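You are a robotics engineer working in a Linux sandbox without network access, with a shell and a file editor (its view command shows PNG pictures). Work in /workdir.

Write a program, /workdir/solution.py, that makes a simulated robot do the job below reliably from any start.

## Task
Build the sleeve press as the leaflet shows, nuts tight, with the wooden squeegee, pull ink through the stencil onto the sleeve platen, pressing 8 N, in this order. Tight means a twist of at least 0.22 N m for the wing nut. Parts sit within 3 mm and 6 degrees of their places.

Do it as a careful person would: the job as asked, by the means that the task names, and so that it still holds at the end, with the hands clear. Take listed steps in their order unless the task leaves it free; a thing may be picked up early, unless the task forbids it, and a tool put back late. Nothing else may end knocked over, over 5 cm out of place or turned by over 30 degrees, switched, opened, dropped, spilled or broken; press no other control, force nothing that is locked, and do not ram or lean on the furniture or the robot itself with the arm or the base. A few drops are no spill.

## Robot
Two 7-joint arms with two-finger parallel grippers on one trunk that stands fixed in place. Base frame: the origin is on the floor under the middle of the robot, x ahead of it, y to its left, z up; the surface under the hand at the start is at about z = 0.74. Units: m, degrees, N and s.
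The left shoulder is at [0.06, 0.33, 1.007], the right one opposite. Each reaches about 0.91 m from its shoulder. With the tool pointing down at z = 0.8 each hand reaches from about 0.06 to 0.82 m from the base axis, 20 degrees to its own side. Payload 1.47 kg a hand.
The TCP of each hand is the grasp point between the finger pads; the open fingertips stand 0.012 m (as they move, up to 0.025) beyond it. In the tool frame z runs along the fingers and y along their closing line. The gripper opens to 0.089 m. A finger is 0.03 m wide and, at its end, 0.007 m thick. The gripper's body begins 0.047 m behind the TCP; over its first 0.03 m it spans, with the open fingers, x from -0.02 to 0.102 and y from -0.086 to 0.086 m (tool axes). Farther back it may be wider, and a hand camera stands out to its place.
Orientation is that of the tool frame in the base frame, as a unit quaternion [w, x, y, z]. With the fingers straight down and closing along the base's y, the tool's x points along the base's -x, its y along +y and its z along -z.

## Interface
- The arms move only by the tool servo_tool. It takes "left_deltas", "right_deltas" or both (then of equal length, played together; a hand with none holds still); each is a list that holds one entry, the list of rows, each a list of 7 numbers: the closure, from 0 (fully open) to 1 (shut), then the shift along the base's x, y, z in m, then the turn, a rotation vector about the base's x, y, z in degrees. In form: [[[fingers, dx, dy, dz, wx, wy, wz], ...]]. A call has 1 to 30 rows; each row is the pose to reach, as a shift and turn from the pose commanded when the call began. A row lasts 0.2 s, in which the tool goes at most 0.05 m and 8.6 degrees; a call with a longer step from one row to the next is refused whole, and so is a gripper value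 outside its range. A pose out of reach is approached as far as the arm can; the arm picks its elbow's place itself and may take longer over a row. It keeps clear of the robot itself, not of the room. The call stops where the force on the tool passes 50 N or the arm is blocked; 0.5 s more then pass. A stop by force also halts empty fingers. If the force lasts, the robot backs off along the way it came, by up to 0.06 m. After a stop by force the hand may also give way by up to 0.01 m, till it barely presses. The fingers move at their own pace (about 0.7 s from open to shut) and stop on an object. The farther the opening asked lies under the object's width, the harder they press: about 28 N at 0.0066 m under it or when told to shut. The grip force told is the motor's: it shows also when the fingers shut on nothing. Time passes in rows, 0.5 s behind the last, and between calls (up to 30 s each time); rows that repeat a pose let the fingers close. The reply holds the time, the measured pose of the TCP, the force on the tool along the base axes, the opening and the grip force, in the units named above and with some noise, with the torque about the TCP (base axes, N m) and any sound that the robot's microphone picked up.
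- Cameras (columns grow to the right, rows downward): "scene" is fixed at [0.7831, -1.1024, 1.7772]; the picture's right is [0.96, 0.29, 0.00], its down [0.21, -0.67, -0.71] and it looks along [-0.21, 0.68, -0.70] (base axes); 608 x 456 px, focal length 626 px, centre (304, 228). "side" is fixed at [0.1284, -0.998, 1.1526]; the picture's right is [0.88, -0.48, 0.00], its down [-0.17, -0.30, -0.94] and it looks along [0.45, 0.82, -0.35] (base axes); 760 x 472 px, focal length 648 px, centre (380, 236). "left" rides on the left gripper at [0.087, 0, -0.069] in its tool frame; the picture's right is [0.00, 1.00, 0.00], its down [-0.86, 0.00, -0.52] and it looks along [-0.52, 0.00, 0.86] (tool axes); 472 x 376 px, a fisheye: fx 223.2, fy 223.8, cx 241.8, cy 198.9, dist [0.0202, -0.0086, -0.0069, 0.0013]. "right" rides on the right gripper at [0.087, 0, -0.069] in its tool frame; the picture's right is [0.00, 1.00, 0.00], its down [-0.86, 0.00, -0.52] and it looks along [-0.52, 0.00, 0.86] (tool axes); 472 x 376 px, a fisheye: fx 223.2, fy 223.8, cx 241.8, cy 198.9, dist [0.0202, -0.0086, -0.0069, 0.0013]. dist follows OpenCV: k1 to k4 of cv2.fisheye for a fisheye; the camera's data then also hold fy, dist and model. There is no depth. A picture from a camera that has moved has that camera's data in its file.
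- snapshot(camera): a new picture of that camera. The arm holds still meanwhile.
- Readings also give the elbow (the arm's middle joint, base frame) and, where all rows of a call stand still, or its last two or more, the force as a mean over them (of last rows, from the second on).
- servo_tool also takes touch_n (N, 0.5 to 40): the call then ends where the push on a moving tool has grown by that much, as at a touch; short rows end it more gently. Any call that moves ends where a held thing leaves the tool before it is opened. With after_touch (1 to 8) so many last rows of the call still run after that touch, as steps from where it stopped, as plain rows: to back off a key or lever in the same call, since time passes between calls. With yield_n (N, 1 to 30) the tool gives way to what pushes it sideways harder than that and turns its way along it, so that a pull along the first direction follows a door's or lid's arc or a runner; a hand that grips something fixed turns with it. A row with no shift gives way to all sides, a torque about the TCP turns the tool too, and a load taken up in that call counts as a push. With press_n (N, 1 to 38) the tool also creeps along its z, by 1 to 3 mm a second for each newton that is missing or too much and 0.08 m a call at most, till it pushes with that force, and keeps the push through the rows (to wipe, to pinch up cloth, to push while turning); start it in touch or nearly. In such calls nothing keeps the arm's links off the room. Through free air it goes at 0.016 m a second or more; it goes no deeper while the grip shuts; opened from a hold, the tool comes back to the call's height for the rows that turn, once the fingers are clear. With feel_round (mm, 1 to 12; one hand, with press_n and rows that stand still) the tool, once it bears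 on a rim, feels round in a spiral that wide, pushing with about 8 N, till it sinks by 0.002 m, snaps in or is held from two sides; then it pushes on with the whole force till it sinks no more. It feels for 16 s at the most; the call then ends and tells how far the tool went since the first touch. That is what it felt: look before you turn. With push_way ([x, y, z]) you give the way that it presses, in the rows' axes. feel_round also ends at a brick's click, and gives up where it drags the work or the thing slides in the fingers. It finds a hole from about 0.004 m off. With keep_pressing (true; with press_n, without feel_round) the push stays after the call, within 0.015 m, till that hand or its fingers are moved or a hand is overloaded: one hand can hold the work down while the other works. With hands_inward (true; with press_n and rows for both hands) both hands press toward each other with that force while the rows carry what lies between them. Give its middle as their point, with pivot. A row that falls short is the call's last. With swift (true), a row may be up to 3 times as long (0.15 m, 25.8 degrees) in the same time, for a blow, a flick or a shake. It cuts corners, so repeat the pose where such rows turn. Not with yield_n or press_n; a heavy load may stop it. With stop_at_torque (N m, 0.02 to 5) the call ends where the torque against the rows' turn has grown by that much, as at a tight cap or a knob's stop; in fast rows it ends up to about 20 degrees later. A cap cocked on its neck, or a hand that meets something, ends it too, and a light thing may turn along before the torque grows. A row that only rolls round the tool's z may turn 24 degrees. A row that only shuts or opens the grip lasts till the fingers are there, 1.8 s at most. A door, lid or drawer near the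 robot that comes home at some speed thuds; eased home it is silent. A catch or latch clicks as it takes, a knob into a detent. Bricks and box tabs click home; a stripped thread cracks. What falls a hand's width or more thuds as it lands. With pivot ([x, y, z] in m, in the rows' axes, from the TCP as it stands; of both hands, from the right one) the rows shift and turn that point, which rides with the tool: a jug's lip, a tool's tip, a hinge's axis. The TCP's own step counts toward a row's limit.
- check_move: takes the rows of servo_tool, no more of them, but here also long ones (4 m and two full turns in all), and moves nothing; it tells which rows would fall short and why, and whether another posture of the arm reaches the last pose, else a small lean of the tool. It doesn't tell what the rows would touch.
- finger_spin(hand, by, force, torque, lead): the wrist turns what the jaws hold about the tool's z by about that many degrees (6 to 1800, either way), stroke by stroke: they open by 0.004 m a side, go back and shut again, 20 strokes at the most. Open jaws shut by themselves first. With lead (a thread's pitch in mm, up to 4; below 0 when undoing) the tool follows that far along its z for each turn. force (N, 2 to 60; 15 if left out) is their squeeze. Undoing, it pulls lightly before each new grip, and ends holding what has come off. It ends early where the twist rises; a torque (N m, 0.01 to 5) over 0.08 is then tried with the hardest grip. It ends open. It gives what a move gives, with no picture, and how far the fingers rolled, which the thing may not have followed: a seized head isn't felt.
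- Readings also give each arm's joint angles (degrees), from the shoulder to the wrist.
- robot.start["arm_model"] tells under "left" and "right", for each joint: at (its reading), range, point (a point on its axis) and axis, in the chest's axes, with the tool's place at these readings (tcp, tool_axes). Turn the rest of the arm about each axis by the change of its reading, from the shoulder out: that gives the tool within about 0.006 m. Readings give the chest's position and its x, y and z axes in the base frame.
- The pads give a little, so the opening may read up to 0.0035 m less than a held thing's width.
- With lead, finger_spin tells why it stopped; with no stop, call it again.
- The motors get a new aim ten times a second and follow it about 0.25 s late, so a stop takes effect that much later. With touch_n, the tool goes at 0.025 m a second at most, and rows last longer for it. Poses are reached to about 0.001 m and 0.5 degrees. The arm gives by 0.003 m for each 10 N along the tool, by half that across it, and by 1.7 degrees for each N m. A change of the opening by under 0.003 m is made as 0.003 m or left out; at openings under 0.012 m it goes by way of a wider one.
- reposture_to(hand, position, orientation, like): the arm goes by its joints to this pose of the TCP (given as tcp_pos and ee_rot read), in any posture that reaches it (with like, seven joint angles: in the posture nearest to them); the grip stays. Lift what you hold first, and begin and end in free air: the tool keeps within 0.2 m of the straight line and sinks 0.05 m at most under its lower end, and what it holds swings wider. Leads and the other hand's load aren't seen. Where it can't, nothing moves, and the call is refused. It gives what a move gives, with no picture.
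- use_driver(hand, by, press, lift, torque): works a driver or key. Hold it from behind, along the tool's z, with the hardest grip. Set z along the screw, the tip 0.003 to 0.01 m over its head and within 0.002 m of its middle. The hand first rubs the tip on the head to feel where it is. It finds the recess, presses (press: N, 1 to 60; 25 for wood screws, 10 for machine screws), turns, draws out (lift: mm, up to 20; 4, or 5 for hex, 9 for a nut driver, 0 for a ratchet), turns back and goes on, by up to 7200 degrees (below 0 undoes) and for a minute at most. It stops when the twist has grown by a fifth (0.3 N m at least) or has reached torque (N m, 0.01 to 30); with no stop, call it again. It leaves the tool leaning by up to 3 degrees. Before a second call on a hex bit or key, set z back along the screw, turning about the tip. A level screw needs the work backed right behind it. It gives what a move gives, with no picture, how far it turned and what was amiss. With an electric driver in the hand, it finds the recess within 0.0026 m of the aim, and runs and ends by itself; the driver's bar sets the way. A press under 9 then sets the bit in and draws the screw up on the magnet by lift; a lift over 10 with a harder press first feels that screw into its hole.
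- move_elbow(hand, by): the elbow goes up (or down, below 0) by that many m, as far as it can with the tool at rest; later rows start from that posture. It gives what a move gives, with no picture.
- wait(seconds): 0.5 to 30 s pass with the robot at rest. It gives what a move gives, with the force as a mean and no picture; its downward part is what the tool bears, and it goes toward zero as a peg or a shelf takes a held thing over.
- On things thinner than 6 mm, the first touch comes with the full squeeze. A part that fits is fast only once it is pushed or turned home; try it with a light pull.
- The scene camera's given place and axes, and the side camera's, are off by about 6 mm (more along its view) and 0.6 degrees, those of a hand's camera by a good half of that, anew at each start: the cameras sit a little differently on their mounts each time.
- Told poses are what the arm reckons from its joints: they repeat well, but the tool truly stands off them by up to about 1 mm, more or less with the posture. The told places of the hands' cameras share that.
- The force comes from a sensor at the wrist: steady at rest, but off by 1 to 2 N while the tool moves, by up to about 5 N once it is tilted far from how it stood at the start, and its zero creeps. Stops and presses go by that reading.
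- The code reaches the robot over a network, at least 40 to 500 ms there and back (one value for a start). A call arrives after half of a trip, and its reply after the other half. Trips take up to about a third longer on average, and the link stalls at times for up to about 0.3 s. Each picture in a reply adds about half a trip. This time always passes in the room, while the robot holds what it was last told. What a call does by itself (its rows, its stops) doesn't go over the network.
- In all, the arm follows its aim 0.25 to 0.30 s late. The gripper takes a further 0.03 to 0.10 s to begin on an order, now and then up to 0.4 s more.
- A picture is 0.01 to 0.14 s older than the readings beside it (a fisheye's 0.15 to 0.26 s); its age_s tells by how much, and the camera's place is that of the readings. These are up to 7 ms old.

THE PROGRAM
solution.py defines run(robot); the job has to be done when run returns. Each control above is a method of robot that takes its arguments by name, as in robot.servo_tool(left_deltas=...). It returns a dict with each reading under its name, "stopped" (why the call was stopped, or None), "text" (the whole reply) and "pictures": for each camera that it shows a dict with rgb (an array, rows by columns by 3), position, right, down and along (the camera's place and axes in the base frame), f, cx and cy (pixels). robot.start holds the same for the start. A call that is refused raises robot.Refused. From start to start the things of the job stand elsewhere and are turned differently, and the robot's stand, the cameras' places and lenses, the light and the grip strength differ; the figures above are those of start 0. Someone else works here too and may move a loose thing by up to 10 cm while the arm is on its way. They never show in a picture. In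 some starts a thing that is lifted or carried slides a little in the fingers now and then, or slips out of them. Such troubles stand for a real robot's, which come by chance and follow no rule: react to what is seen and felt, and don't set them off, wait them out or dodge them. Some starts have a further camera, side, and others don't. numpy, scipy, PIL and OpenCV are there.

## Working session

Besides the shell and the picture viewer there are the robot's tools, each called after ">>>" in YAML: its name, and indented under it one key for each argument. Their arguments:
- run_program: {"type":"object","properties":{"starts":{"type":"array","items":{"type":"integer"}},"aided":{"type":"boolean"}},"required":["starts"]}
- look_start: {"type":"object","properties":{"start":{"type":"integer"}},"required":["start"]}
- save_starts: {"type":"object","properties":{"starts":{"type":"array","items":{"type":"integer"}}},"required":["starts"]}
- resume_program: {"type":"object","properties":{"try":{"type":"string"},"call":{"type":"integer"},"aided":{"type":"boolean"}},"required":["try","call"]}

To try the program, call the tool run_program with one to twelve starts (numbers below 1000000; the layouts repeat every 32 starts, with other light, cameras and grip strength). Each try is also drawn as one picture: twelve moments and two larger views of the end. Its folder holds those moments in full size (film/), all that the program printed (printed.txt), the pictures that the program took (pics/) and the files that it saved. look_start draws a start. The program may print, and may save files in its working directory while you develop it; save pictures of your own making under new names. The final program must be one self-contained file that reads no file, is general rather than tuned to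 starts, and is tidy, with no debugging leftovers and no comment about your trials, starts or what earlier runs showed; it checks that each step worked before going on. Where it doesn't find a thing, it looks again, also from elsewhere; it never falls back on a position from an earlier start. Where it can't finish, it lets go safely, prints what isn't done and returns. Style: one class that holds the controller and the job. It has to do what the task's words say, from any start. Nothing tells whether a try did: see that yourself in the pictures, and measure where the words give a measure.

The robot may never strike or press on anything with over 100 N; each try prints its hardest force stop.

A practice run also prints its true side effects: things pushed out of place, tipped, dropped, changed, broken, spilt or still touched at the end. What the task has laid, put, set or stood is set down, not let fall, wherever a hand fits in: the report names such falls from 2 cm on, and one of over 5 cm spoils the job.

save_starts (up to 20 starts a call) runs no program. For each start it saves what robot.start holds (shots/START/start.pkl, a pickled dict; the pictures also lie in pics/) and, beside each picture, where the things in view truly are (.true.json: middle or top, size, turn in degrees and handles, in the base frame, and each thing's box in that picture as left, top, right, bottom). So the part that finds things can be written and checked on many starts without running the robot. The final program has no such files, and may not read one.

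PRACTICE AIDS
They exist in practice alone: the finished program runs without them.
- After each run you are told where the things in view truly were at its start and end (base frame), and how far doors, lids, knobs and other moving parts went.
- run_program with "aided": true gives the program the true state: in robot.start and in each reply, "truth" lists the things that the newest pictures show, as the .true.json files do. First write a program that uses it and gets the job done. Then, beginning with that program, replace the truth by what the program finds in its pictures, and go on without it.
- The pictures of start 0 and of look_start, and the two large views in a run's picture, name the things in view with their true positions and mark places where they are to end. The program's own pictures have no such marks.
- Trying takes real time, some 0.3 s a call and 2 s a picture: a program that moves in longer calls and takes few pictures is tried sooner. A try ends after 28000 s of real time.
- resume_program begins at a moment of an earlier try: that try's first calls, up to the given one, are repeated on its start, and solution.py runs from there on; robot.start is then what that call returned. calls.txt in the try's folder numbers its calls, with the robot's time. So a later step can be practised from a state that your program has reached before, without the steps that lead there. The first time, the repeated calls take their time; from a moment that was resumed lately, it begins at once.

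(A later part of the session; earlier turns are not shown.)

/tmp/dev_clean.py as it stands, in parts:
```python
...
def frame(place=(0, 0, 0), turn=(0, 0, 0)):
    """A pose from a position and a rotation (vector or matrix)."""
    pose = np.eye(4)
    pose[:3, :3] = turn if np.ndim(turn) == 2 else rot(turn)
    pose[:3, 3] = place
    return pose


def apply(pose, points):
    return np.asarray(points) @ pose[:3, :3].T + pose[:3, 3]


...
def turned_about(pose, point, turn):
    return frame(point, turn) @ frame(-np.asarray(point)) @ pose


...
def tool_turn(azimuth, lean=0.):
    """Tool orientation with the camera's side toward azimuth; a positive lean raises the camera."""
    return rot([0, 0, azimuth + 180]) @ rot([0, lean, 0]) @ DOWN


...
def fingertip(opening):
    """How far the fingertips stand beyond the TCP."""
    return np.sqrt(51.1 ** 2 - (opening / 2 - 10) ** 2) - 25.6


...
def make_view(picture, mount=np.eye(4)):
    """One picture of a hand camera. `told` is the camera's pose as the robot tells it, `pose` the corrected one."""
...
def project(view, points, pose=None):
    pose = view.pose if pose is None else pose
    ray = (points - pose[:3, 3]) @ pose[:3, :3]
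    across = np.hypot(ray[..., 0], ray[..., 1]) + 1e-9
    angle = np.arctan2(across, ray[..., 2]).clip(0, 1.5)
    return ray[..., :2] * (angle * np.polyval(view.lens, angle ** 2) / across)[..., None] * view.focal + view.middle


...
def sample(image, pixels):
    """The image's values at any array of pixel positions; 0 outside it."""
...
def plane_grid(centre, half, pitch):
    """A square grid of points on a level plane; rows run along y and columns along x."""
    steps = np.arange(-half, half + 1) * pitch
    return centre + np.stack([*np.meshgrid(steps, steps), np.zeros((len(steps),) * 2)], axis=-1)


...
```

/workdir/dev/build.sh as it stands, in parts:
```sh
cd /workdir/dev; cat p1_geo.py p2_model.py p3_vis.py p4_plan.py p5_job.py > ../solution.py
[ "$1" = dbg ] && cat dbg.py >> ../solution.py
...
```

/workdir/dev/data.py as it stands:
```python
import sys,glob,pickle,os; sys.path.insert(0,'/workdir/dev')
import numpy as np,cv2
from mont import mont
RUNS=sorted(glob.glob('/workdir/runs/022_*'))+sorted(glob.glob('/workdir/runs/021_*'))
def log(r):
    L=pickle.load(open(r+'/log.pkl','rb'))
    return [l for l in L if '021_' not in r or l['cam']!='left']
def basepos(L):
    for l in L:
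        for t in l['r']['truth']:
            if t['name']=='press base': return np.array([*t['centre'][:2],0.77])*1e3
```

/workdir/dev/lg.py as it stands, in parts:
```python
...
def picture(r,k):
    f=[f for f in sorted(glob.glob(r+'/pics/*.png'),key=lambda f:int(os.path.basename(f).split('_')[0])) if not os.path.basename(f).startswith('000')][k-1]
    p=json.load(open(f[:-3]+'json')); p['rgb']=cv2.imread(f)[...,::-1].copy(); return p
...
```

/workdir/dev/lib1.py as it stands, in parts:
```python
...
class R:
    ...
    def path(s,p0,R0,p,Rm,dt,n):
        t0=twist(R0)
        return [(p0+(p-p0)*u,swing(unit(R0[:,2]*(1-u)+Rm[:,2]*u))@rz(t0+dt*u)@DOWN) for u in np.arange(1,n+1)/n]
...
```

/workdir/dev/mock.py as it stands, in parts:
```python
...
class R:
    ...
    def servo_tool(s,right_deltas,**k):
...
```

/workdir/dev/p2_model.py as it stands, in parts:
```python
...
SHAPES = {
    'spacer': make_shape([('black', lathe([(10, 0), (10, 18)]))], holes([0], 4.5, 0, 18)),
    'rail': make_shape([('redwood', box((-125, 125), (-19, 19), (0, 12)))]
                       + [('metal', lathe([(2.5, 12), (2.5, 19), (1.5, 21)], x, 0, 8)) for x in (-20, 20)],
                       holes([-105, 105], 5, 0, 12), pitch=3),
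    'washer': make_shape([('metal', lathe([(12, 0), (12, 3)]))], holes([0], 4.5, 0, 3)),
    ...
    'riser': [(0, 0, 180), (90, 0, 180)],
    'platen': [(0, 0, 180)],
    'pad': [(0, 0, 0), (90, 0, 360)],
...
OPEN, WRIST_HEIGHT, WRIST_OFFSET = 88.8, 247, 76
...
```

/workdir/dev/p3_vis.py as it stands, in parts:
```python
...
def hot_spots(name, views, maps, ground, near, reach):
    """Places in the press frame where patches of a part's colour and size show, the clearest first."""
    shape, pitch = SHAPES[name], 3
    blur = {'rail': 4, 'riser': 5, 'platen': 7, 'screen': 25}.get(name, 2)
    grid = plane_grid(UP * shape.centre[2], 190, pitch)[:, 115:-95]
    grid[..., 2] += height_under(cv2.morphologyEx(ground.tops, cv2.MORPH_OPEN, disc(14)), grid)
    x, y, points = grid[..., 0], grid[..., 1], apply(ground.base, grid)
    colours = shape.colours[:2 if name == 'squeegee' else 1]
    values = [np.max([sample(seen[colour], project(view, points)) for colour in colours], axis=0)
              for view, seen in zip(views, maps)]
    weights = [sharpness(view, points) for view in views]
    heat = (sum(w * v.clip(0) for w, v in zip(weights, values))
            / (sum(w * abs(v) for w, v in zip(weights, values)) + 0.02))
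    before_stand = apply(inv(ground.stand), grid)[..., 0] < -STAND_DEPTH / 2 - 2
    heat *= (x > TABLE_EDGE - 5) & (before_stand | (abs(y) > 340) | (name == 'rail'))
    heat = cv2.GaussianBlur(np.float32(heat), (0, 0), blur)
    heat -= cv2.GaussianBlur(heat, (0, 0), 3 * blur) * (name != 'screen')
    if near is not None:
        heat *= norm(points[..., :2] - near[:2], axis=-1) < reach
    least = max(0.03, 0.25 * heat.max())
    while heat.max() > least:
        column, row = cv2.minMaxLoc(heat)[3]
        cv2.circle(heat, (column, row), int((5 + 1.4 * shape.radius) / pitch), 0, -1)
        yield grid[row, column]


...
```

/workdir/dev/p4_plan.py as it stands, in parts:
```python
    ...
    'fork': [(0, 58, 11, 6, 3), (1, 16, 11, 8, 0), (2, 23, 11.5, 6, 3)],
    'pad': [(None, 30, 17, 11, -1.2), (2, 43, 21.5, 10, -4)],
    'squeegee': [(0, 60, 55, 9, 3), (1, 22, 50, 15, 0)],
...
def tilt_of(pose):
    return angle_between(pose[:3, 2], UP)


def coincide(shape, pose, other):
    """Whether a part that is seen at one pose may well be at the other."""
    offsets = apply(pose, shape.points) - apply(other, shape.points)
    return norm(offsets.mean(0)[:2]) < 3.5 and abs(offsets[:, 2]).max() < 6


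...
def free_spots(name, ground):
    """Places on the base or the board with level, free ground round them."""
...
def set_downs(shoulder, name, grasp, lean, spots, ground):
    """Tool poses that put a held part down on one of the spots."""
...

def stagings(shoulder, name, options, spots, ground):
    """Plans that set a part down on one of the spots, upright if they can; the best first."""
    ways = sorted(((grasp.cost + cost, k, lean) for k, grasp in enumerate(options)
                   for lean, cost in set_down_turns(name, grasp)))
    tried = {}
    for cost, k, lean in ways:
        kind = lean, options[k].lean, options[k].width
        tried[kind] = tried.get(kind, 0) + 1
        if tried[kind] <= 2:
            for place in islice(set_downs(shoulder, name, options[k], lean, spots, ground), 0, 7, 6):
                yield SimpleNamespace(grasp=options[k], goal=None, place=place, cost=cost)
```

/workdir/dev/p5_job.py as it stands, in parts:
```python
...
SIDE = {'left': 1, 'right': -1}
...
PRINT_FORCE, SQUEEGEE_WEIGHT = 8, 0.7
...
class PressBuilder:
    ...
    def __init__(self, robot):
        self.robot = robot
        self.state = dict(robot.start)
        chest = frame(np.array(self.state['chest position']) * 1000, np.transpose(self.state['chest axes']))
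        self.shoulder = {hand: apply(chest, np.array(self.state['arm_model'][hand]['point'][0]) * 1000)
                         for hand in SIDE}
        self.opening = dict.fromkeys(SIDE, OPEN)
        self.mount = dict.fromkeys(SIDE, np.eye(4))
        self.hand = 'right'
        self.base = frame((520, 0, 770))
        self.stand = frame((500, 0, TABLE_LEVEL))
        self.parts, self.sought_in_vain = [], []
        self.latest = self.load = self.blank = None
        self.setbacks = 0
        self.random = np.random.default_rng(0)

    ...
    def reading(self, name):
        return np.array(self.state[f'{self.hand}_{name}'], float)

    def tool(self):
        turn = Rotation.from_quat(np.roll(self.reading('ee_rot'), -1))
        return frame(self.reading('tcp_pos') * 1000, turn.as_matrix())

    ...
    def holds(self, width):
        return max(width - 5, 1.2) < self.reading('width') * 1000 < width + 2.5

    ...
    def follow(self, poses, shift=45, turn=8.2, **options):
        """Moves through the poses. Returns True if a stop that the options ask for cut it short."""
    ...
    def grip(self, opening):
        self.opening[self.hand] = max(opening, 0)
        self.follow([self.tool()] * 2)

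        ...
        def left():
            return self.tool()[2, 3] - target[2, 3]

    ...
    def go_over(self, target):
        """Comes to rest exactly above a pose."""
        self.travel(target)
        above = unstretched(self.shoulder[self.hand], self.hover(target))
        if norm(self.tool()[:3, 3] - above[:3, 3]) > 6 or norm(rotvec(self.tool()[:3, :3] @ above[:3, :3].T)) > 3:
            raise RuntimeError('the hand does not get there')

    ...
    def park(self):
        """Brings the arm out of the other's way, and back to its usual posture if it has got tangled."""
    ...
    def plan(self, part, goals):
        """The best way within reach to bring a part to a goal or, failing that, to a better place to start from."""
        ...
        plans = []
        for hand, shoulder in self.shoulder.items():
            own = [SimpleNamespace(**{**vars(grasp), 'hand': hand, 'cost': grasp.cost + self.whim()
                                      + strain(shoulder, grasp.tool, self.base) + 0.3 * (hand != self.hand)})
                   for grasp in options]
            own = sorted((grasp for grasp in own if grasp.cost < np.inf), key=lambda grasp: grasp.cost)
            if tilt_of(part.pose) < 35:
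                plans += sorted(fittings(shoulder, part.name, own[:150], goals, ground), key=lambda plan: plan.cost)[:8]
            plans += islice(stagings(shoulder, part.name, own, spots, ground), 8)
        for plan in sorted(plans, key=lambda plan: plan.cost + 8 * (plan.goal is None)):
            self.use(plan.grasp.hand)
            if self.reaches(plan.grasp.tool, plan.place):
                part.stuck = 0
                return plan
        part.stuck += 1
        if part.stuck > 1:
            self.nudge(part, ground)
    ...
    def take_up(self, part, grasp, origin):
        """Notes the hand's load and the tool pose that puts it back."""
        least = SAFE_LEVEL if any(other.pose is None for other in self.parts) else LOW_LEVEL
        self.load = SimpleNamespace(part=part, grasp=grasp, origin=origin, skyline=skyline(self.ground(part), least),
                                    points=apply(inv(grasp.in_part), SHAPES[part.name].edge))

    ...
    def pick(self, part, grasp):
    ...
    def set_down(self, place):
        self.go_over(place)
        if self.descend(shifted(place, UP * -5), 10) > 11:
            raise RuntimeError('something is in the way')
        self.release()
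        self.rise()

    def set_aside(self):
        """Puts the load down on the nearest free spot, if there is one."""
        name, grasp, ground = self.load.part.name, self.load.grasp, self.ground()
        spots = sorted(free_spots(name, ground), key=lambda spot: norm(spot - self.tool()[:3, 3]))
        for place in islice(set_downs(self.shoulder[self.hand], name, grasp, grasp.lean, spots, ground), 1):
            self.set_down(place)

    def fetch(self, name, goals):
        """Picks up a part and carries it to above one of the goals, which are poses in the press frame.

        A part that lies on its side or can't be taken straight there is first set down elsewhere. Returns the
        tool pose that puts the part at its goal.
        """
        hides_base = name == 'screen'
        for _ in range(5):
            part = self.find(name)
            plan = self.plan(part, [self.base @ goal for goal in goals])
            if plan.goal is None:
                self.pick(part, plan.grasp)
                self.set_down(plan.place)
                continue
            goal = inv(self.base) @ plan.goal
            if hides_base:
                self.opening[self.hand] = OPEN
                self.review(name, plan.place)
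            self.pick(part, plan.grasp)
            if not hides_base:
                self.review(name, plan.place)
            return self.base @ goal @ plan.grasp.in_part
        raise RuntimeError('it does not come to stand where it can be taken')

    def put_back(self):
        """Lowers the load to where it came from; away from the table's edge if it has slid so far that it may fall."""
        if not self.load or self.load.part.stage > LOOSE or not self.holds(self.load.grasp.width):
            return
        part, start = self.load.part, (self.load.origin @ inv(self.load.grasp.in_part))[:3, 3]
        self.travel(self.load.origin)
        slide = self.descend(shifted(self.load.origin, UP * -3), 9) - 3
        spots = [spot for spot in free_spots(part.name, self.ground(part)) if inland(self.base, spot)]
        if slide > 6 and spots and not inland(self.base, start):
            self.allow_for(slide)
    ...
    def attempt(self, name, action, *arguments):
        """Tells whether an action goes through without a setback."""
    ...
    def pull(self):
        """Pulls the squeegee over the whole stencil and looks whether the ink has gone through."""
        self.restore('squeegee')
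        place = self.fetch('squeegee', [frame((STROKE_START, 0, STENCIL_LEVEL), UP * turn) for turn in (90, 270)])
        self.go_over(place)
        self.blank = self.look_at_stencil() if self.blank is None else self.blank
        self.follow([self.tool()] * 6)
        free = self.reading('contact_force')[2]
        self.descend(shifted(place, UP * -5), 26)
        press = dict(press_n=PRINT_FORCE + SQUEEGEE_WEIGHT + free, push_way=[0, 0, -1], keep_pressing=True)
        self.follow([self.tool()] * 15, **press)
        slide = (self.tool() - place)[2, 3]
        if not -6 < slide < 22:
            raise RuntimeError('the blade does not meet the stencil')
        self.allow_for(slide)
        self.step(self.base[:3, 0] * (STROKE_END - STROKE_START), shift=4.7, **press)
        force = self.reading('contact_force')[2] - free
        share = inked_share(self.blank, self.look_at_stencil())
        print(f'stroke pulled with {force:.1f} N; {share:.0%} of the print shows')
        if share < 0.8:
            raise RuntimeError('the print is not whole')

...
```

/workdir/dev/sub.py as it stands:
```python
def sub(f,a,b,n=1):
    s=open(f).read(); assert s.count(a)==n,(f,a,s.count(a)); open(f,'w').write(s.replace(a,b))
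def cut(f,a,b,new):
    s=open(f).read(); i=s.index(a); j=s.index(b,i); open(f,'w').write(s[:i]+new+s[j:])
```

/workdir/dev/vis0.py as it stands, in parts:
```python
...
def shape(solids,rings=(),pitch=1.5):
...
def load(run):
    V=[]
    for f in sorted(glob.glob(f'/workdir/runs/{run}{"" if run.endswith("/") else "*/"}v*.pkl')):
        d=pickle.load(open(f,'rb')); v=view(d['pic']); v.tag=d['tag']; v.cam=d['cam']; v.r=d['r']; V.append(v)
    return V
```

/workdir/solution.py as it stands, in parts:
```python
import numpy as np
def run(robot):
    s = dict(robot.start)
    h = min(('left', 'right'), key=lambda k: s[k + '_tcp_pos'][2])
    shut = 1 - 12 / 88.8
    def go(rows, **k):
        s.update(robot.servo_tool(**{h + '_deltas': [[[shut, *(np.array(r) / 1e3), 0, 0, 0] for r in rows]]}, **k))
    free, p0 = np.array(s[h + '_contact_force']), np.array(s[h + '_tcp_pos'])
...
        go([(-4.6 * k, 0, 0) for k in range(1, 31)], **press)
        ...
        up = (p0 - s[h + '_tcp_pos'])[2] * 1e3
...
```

>>> resume_program:
  try: "045_start712"
  call: 913
  aided: true

```text
start 712: the program ran to its end; ended at 1631 s after 34 calls; force stops 0; side effects: none; picture: runs/046_start712/film.png
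truly, at the start (base frame, m): rail spacer middle [0.499, -0.426, 0.761], turned -132.0 degrees; rail washer middle [0.631, -0.355, 0.762], turned -90.0 degrees; rail spacer middle [0.518, -0.334, 0.761], turned -163.0 degrees; rail washer middle [0.631, -0.411, 0.762], turned -90.0 degrees; register rail middle [0.758, -0.269, 0.761], turned 3.0 degrees; platen riser middle [0.423, -0.359, 0.761], turned 173.0 degrees; sleeve platen middle [0.498, -0.203, 0.758], turned 88.0 degrees; sleeve screen middle [0.615, 0.365, 0.769], turned -90.0 degrees; wing nut middle [0.57, -0.313, 0.76], turned -50.0 degrees; screen pad middle [0.408, 0.288, 0.767], turned -170.0 degrees; wing nut middle [0.616, -0.169, 0.76], turned 154.0 degrees; screen pad middle [0.477, 0.395, 0.767], turned -116.0 degrees; register fork middle [0.432, 0.208, 0.76], turned -90.0 degrees; wooden squeegee middle [0.611, 0.22, 0.789], turned -90.0 degrees; press base middle [0.571, 0.01, 0.783], turned -90.0 degrees; press board middle [0.571, 0.01, 0.755], turned -90.0 degrees
truly, at the end (base frame, m): rail spacer middle [0.675, 0.116, 0.779], turned -98.0 degrees; rail washer middle [0.677, -0.094, 0.802], turned -89.0 degrees; rail spacer middle [0.676, -0.094, 0.779], turned -171.0 degrees; rail washer middle [0.674, 0.116, 0.801], turned -82.0 degrees; register rail middle [0.675, 0.012, 0.798], turned 91.0 degrees; platen riser middle [0.567, 0.011, 0.779], turned 91.0 degrees; sleeve platen middle [0.565, 0.011, 0.793], turned 90.0 degrees; sleeve screen middle [0.575, 0.01, 0.809], turned -90.0 degrees; wing nut middle [0.675, 0.116, 0.813], turned 155.0 degrees; screen pad middle [0.462, -0.045, 0.792], turned 87.0 degrees; wing nut middle [0.676, -0.094, 0.813], turned -118.0 degrees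; screen pad middle [0.461, 0.065, 0.792], turned 106.0 degrees; register fork middle [0.675, 0.012, 0.812], turned 90.0 degrees; wooden squeegee middle [0.636, 0.01, 0.861], turned -90.0 degrees; press base middle [0.571, 0.01, 0.783], turned -90.0 degrees; press board middle [0.571, 0.01, 0.755], turned -90.0 degrees
left [ 1.  -0.3  0.3] [0.001, 0.708, -0.706, 0.003]
pressed F [-0.9  0.2  8.5] at [  0.   -0.9 -20.8] w 22.0 
end F [ 2.6 -0.1  7. ] at [-135.7   -1.2  -23.6] w 22.0 
 rest F [ 2.3 -0.4  7.1] at [-136.    -1.2  -23.6] w 22.0 
free F [ 0.2 -0.5  0.1] at [0.2 0.3 0.2] w 22.0 
pressed F [-0.9  0.   8. ] at [  1.3  -0.2 -24. ] w 22.0 
 piece 7.8 rest F [2.5 0.2 7.8] at [-19.7  -0.2 -23.6] w 22.0 
 piece 7.3 rest F [ 2.3 -0.8  7.5] at [-43.3  -0.9 -23.8] w 22.0 
 piece 7.7 rest F [ 2.  -0.6  7.9] at [-65.8  -0.1 -23.9] w 22.0 
 piece 7.7 rest F [1.9 0.8 8.3] at [-89.   -0.6 -23.7] w 22.0 
 piece 8.4 rest F [ 2.6 -0.6  7.6] at [-111.7   -0.5  -23.9] w 22.0 
 piece 7.9 rest F [1.8 1.1 8.7] at [-134.5   -0.8  -23.9] w 22.0 
free F [ 0.3 -0.4  0.3] at [-0.3  0.5  0.1] w 22.0 
pressed F [-1.4  1.4  8.3] at [  1.3  -0.3 -20.2] w 22.0 
end F [3.1 0.1 7.9] at [-134.5   -1.3  -20.2] w 22.0 
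 rest F [ 2.8 -0.3  7.7] at [-134.9   -1.3  -20.2] w 22.0 
free F [ 0.2 -0.3  0.5] at [-0.2 -0.1  0.1] w 22.0
```

```bash
cd /workdir && cp dev/final_045.txt solution.py
```

```text
(no output)
```

```bash
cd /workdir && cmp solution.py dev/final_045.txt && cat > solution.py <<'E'
import numpy as np
def run(robot):
    s = dict(robot.start)
    h = min(('left', 'right'), key=lambda k: s[k + '_tcp_pos'][2])
    shut = 1 - 12 / 88.8
    def go(rows, **k):
        s.update(robot.servo_tool(**{h + '_deltas': [[[shut, *(np.array(r) / 1e3), 0, 0, 0] for r in rows]]}, **k))
    free, p0 = np.array(s[h + '_contact_force']), np.array(s[h + '_tcp_pos'])
    for n in (2, 3.5, 5, 6.5, 8):
        go([(0, 0, -10)], touch_n=3); go([(0, 0, -k * 0.8) for k in range(1, 31)], touch_n=1.5)
        press = dict(press_n=n + 0.7 + free[2], push_way=[0, 0, -1], keep_pressing=True)
        go([(0, 0, 0)] * 15, **press); a = s[h + '_contact_force'][2] - free[2]
        go([(-4.6 * k, 0, 0) for k in range(1, 31)], **press)
        print(n, 'pressed %.1f end %.1f z %.1f' % (a, s[h + '_contact_force'][2] - free[2], (s[h + '_tcp_pos'][2] - p0[2]) * 1e3))
        up = (p0 - s[h + '_tcp_pos'])[2] * 1e3
        go([(0, 0, up / 2), (0, 0, up)] + [(0, 0, up)] * 2); robot.snapshot(camera=h); d = (p0 - s[h + '_tcp_pos']) * 1e3
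        go([d * k / 5 for k in range(1, 6)] + [d] * 3)
E
```

```text
(no output)
```

>>> resume_program:
  try: "045_start712"
  call: 913
  aided: true

```text
start 712: the program ran to its end; ended at 1656 s after 35 calls; force stops 0; side effects: none; picture: runs/047_start712/film.png
truly, at the start (base frame, m): rail spacer middle [0.499, -0.426, 0.761], turned -132.0 degrees; rail washer middle [0.631, -0.355, 0.762], turned -90.0 degrees; rail spacer middle [0.518, -0.334, 0.761], turned -163.0 degrees; rail washer middle [0.631, -0.411, 0.762], turned -90.0 degrees; register rail middle [0.758, -0.269, 0.761], turned 3.0 degrees; platen riser middle [0.423, -0.359, 0.761], turned 173.0 degrees; sleeve platen middle [0.498, -0.203, 0.758], turned 88.0 degrees; sleeve screen middle [0.615, 0.365, 0.769], turned -90.0 degrees; wing nut middle [0.57, -0.313, 0.76], turned -50.0 degrees; screen pad middle [0.408, 0.288, 0.767], turned -170.0 degrees; wing nut middle [0.616, -0.169, 0.76], turned 154.0 degrees; screen pad middle [0.477, 0.395, 0.767], turned -116.0 degrees; register fork middle [0.432, 0.208, 0.76], turned -90.0 degrees; wooden squeegee middle [0.611, 0.22, 0.789], turned -90.0 degrees; press base middle [0.571, 0.01, 0.783], turned -90.0 degrees; press board middle [0.571, 0.01, 0.755], turned -90.0 degrees
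truly, at the end (base frame, m): rail washer middle [0.677, -0.094, 0.802], turned -89.0 degrees; rail spacer middle [0.676, -0.094, 0.779], turned -171.0 degrees; rail washer middle [0.674, 0.116, 0.801], turned -82.0 degrees; register rail middle [0.675, 0.012, 0.798], turned 91.0 degrees; sleeve platen middle [0.566, 0.011, 0.793], turned 90.0 degrees; sleeve screen middle [0.575, 0.01, 0.809], turned -90.0 degrees; wing nut middle [0.675, 0.116, 0.813], turned 155.0 degrees; screen pad middle [0.462, -0.045, 0.792], turned 87.0 degrees; wing nut middle [0.676, -0.094, 0.813], turned -118.0 degrees; screen pad middle [0.461, 0.065, 0.792], turned 106.0 degrees; register fork middle [0.675, 0.012, 0.812], turned 90.0 degrees; wooden squeegee middle [0.636, 0.011, 0.861], turned -90.0 degrees; press base middle [0.571, 0.01, 0.783], turned -90.0 degrees; press board middle [0.571, 0.01, 0.755], turned -90.0 degrees; press leaflet middle [0.887, 0.016, 0.873], turned -98.0 degrees
2 pressed 1.4 end 3.0 z -20.5
3.5 pressed 3.0 end 3.8 z -20.6
5 pressed 4.8 end 4.6 z -20.5
6.5 pressed 6.1 end 7.1 z -20.7
8 pressed 8.4 end 7.6 z -20.7
```

```bash
cd /workdir && cp dev/final_045.txt solution.py; python - <<'E'
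import glob,cv2,numpy as np
d=sorted(glob.glob('/workdir/runs/047*'))[-1]
F=sorted(glob.glob(d+'/pics/*left.png'))[-5:]; print(F)
cv2.imwrite('/workdir/view/a.png',np.hstack([cv2.imread(f)[20:260,110:380] for f in F]))
E
```

```text
['/workdir/runs/047_start712/pics/1001_left.png', '/workdir/runs/047_start712/pics/1009_left.png', '/workdir/runs/047_start712/pics/980_left.png', '/workdir/runs/047_start712/pics/987_left.png', '/workdir/runs/047_start712/pics/994_left.png']
```

View /workdir/view/a.png

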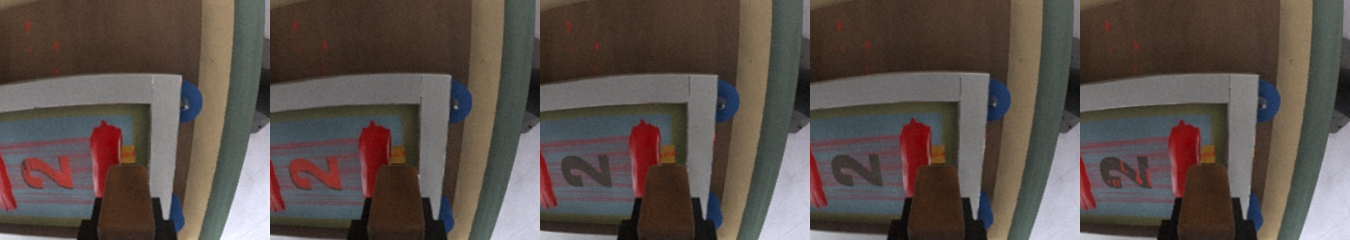

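```bash
cd /workdir/dev && cat > t82.py <<'E'
from mk import *
import json,sys
ims=[]
for d in sorted(glob.glob('/workdir/runs/'+sys.argv[1]+'_*')):
    F=sorted([f for f in glob.glob(d+'/pics/*.png') if not os.path.basename(f).startswith('000')],key=lambda f:int(os.path.basename(f).split('_')[0]))
    if 'Done.' not in open(d+'/printed.txt').read(): continue
    f=F[-1]; p=json.load(open(f[:-3]+'json')); p['rgb']=cv2.imread(f)[...,::-1].copy(); v=make_view(p)
    g=json.load(open(F[-2][:-3]+'json')); c=(np.array(p['position'])+np.array(g['position']))*500
    grid=plane_grid(np.array([c[0],c[1],800.]),300,0.5); im=sample(v.image,project(v,grid)); r=(im[...,0]/(im[...,1]+8)>1.5)
    ys,xs=np.nonzero(cv2.morphologyEx(np.uint8(r),cv2.MORPH_OPEN,np.ones((9,9))))
    x=int((xs.min()+xs.max())/2); y=int(np.median(ys))
    im=cv2.getRectSubPix(np.uint8(im.clip(0,255)),(150,110),(x,y)); im=cv2.resize(im[...,::-1],None,fx=2.2,fy=2.2,interpolation=cv2.INTER_CUBIC)
    cv2.putText(im,d[-3:]+' '+[l for l in open(d+'/printed.txt') if 'stroke' in l][-1].replace('stroke pulled with ','')[:11],(4,18),0,0.55,(255,255,255),1); ims.append(im)
while len(ims)%4: ims.append(ims[0]*0)
cv2.imwrite('/workdir/view/a.png',np.vstack([np.hstack(ims[i:i+4]) for i in range(0,len(ims),4)]))
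E
python t82.py 045
```

```text
(no output)
```

View /workdir/view/a.png

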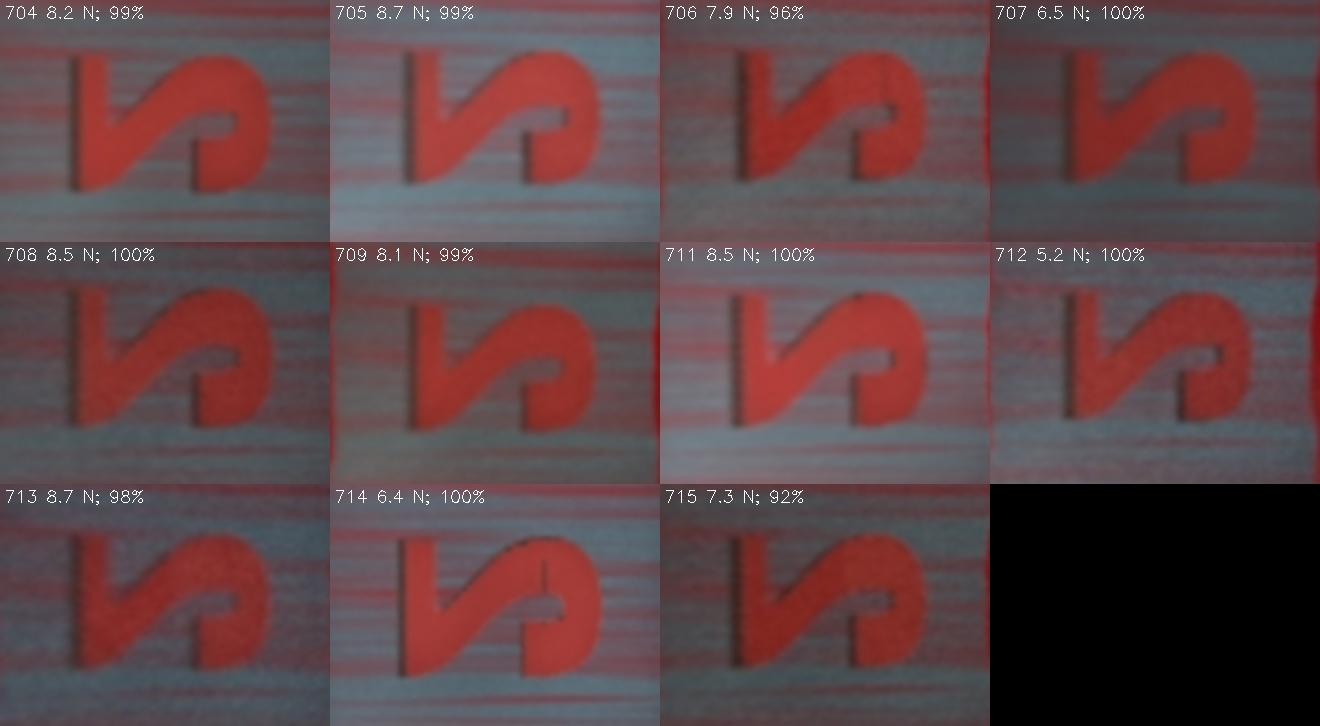

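```bash
cd /workdir/dev && for f in p1_geo p2_model p3_vis p4_plan p5_job; do cp $f.py bak_${f}_045.txt; done && python - <<'E'
from sub import *
sub('p2_model.py', "    'platen': [(0, 0, 180)],", "    'platen': [(0, 0, 180), (180, 0, 180)],")
sub('p3_vis.py', "    colours = shape.colours[:2 if name == 'squeegee' else 1]", "    colours = shape.colours[:2 if name in ('squeegee', 'platen') else 1]")
sub('p4_plan.py', "    'pad': [(None, 30, 17, 11, -1.2), (2, 43, 21.5, 10, -4)],", "    'platen': [(1, 56, 5, 5, -1.2)],\n    'pad': [(None, 30, 17, 11, -1.2), (2, 43, 21.5, 10, -4)],")
sub('p4_plan.py', '''def coincide(shape''', '''def overturned(part):
    """Whether a part lies upside down that is too flat for one hand to right it."""
    return part.name == 'platen' and tilt_of(part.pose) > 90


def coincide(shape''')
sub('p4_plan.py', '''def stagings(shoulder''', '''def liftings(options):
    """Plans that only lift a part, held squarely by its middle if it can be; the best first."""
    plans = [SimpleNamespace(grasp=grasp, goal=None, place=grasp.tool,
                             cost=grasp.cost + (abs(grasp.lean) + abs(grasp.in_part[0, 3])) / 4) for grasp in options]
    return sorted(plans, key=lambda plan: plan.cost)


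def stagings(shoulder''')
sub('p5_job.py', "            plans += islice(stagings(shoulder, part.name, own, spots, ground), 8)",
 "            plans += islice(liftings(own) if overturned(part) else stagings(shoulder, part.name, own, spots, ground), 8)")
cut('p5_job.py', "    def set_aside(self):", "    def fetch(self", '''    def set_aside(self):
        """Puts the load down on the nearest free spot."""
        name, grasp, ground = self.load.part.name, self.load.grasp, self.ground()
        spots = sorted(free_spots(name, ground), key=lambda spot: norm(spot - self.tool()[:3, 3]))
        place = next(set_downs(self.shoulder[self.hand], name, grasp, grasp.lean, spots, ground), None)
        if place is None:
            raise RuntimeError('there is no free spot for it')
        self.set_down(place)

    def take_over(self, target, width):
        """Slides the fingers on to what the other hand holds and shuts them."""
        self.opening[self.hand] = OPEN
        self.go_over(target @ frame(-70 * UP))
        if not self.follow([target], shift=5, touch_n=6):
            self.grip(width - 10)
        if not self.holds(width):
            raise RuntimeError('the other hand does not get hold of it')

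    def withdraw(self):
        self.grip(OPEN)
        self.follow([self.tool() @ frame(-70 * UP)])
        self.park()

    def turn_over(self):
        """Holds the load on end for the other hand, which takes it from its top and sets it down the right way up."""
        load, giver, taker = self.load, *sorted(SIDE, key=lambda hand: hand != self.hand)
        part, width = load.part, load.grasp.width
        meeting = self.base[0, 3] - 60, 0, self.base[2, 3] + 250
        self.go_over(frame(meeting, tool_turn(-90 * SIDE[giver], 90 + load.grasp.lean)))
        pose = self.tool() @ inv(load.grasp.in_part)
        upward = frame(turn=180 * UP * (pose[2, 0] < 0))
        grasp = SimpleNamespace(width=width, lean=0, in_part=upward @ frame((-50, 0, fingertip(width) + 1), tool_turn(0)))
        self.hand, self.load = taker, None
        taken = self.attempt('turning it over', self.take_over, pose @ grasp.in_part, width)
        self.hand = giver if taken else taker
        self.attempt('getting clear', self.withdraw)
        if not taken:
            self.hand, self.load = giver, load
            raise RuntimeError('it is still upside down')
        righted = turned_about(part.pose, apply(part.pose, SHAPES[part.name].centre), 180 * part.pose[:3, 0])
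        self.hand = taker
        self.take_up(part, grasp, righted @ grasp.in_part)
        self.set_aside()

''')
sub('p5_job.py', '''                self.pick(part, plan.grasp)
                self.set_down(plan.place)
                continue
''', '''                self.pick(part, plan.grasp)
                if overturned(part):
                    self.turn_over()
                else:
                    self.set_down(plan.place)
                continue
''')
sub('p5_job.py', "        A part that lies on its side or can't be taken straight there is first set down elsewhere. Returns the\n        tool pose that puts the part at its goal.", "        A part that isn't upright or can't be taken straight there is first set down elsewhere. Returns the tool\n        pose that puts the part at its goal.")
sub('p5_job.py', '''        slide = (self.tool() - place)[2, 3]
        if not -6''', '''        slide, first = (self.tool() - place)[2, 3], self.reading('contact_force')[2]
        if not -6''')
sub('p5_job.py', "        force = self.reading('contact_force')[2] - free\n        share", "        force = (first + self.reading('contact_force')[2]) / 2 - free\n        share")
sub('p5_job.py', '''        if share < 0.8:
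            raise RuntimeError('the print is not whole')''', '''        if share < 0.8 or force < PRINT_FORCE - 2.5:
            raise RuntimeError('the print is not whole')''')
E
awk 'length>120 {print FILENAME": "FNR}' p[1-5]_*.py; cat t51.py | head -30; ls ../runs | sed 's/_.*//' | uniq -c | tail -14; ls ../runs/039_start513/pics | head -3
```

```text
p5_job.py: 587
# close-look regression on logged inspections: t51.py runs out [half]
import lg, glob, sys, re, time, inspect as I
from lg import *
NEW='ground' in I.signature(locate).parameters; out={}
D=sorted(sum((glob.glob(f'/workdir/runs/{x}_*') for x in sys.argv[1].split(',')),[]))
for d in D[int(sys.argv[3])::2]:
    r,L=load(d.split('/')[-1]); tr=''.join(x for x in open(d+'/trace.txt') if ' refine ' not in x and ' park' not in x)
    for m in re.finditer(r'#(\d+) +inspect (\w+)<(\S+) (\S+) (\S+)\|[^\n]*\n[^\n]*#(\d+) +locate',tr):
        n0,name,n1=int(m[1]),m[2],int(m[6]); a=after(L,n0); B=a['base']; V=[viewat(r,L,n) for n in snaps(L,n0+1,n1)]
        if len(V)!=3: continue
        c=apply(B,[float(m[k]) for k in(3,4,5)]); P=[p for p in a['parts'] if p['pose'] is not None]
        me=min((p for p in P if p['name']==name),key=lambda p:norm(p['pose'][:3,3]-c),default=None)
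        others=[(SHAPES[p['name']],p['pose']) for p in P if p is not me]; t0=time.process_time()
        F=locate(name,V,height_maps(B,frame((290,0,-30)),others),c,130) if NEW else locate(name,V,B,others,c,130)
        F=sorted(F,key=lambda f:norm(f.centre-c)/500-f.merit); T=[t for v in V for t in v.truth if t['name'].endswith(name)]
        if not F or not T: out[d[-3:],n1,name]=None; continue
        f=F[0]; t=min(T,key=lambda t:norm(f.centre-np.array(t['centre'])*1e3))
        out[d[-3:],n1,name]=(round(f.agreement,2),round(f.support,2),round(norm(f.centre-np.array(t['centre'])*1e3),1),round(tilt_of(f.pose)),t.get('tilt'),round(time.process_time()-t0,1))
pickle.dump(out,open(f'/tmp/{sys.argv[2]}{sys.argv[3]}.pkl','wb'))
      4 034
     12 035
     12 036
     12 037
      1 038
     12 039
     12 040
     10 041
     10 042
      8 043
      5 044
     12 045
      1 046
      1 047
000_left.json
000_left.png
000_right.json
```

```bash
cd /workdir; ls; cmp solution.py dev/final_045.txt && echo same; wc -l dev/p*.py
```

```text
__pycache__
dev
pics
runs
shots
solution.py
start0
view
same
   112 dev/p1_geo.py
   198 dev/p2_model.py
   439 dev/p3_vis.py
   335 dev/p4_plan.py
   916 dev/p5_job.py
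  2000 total
```

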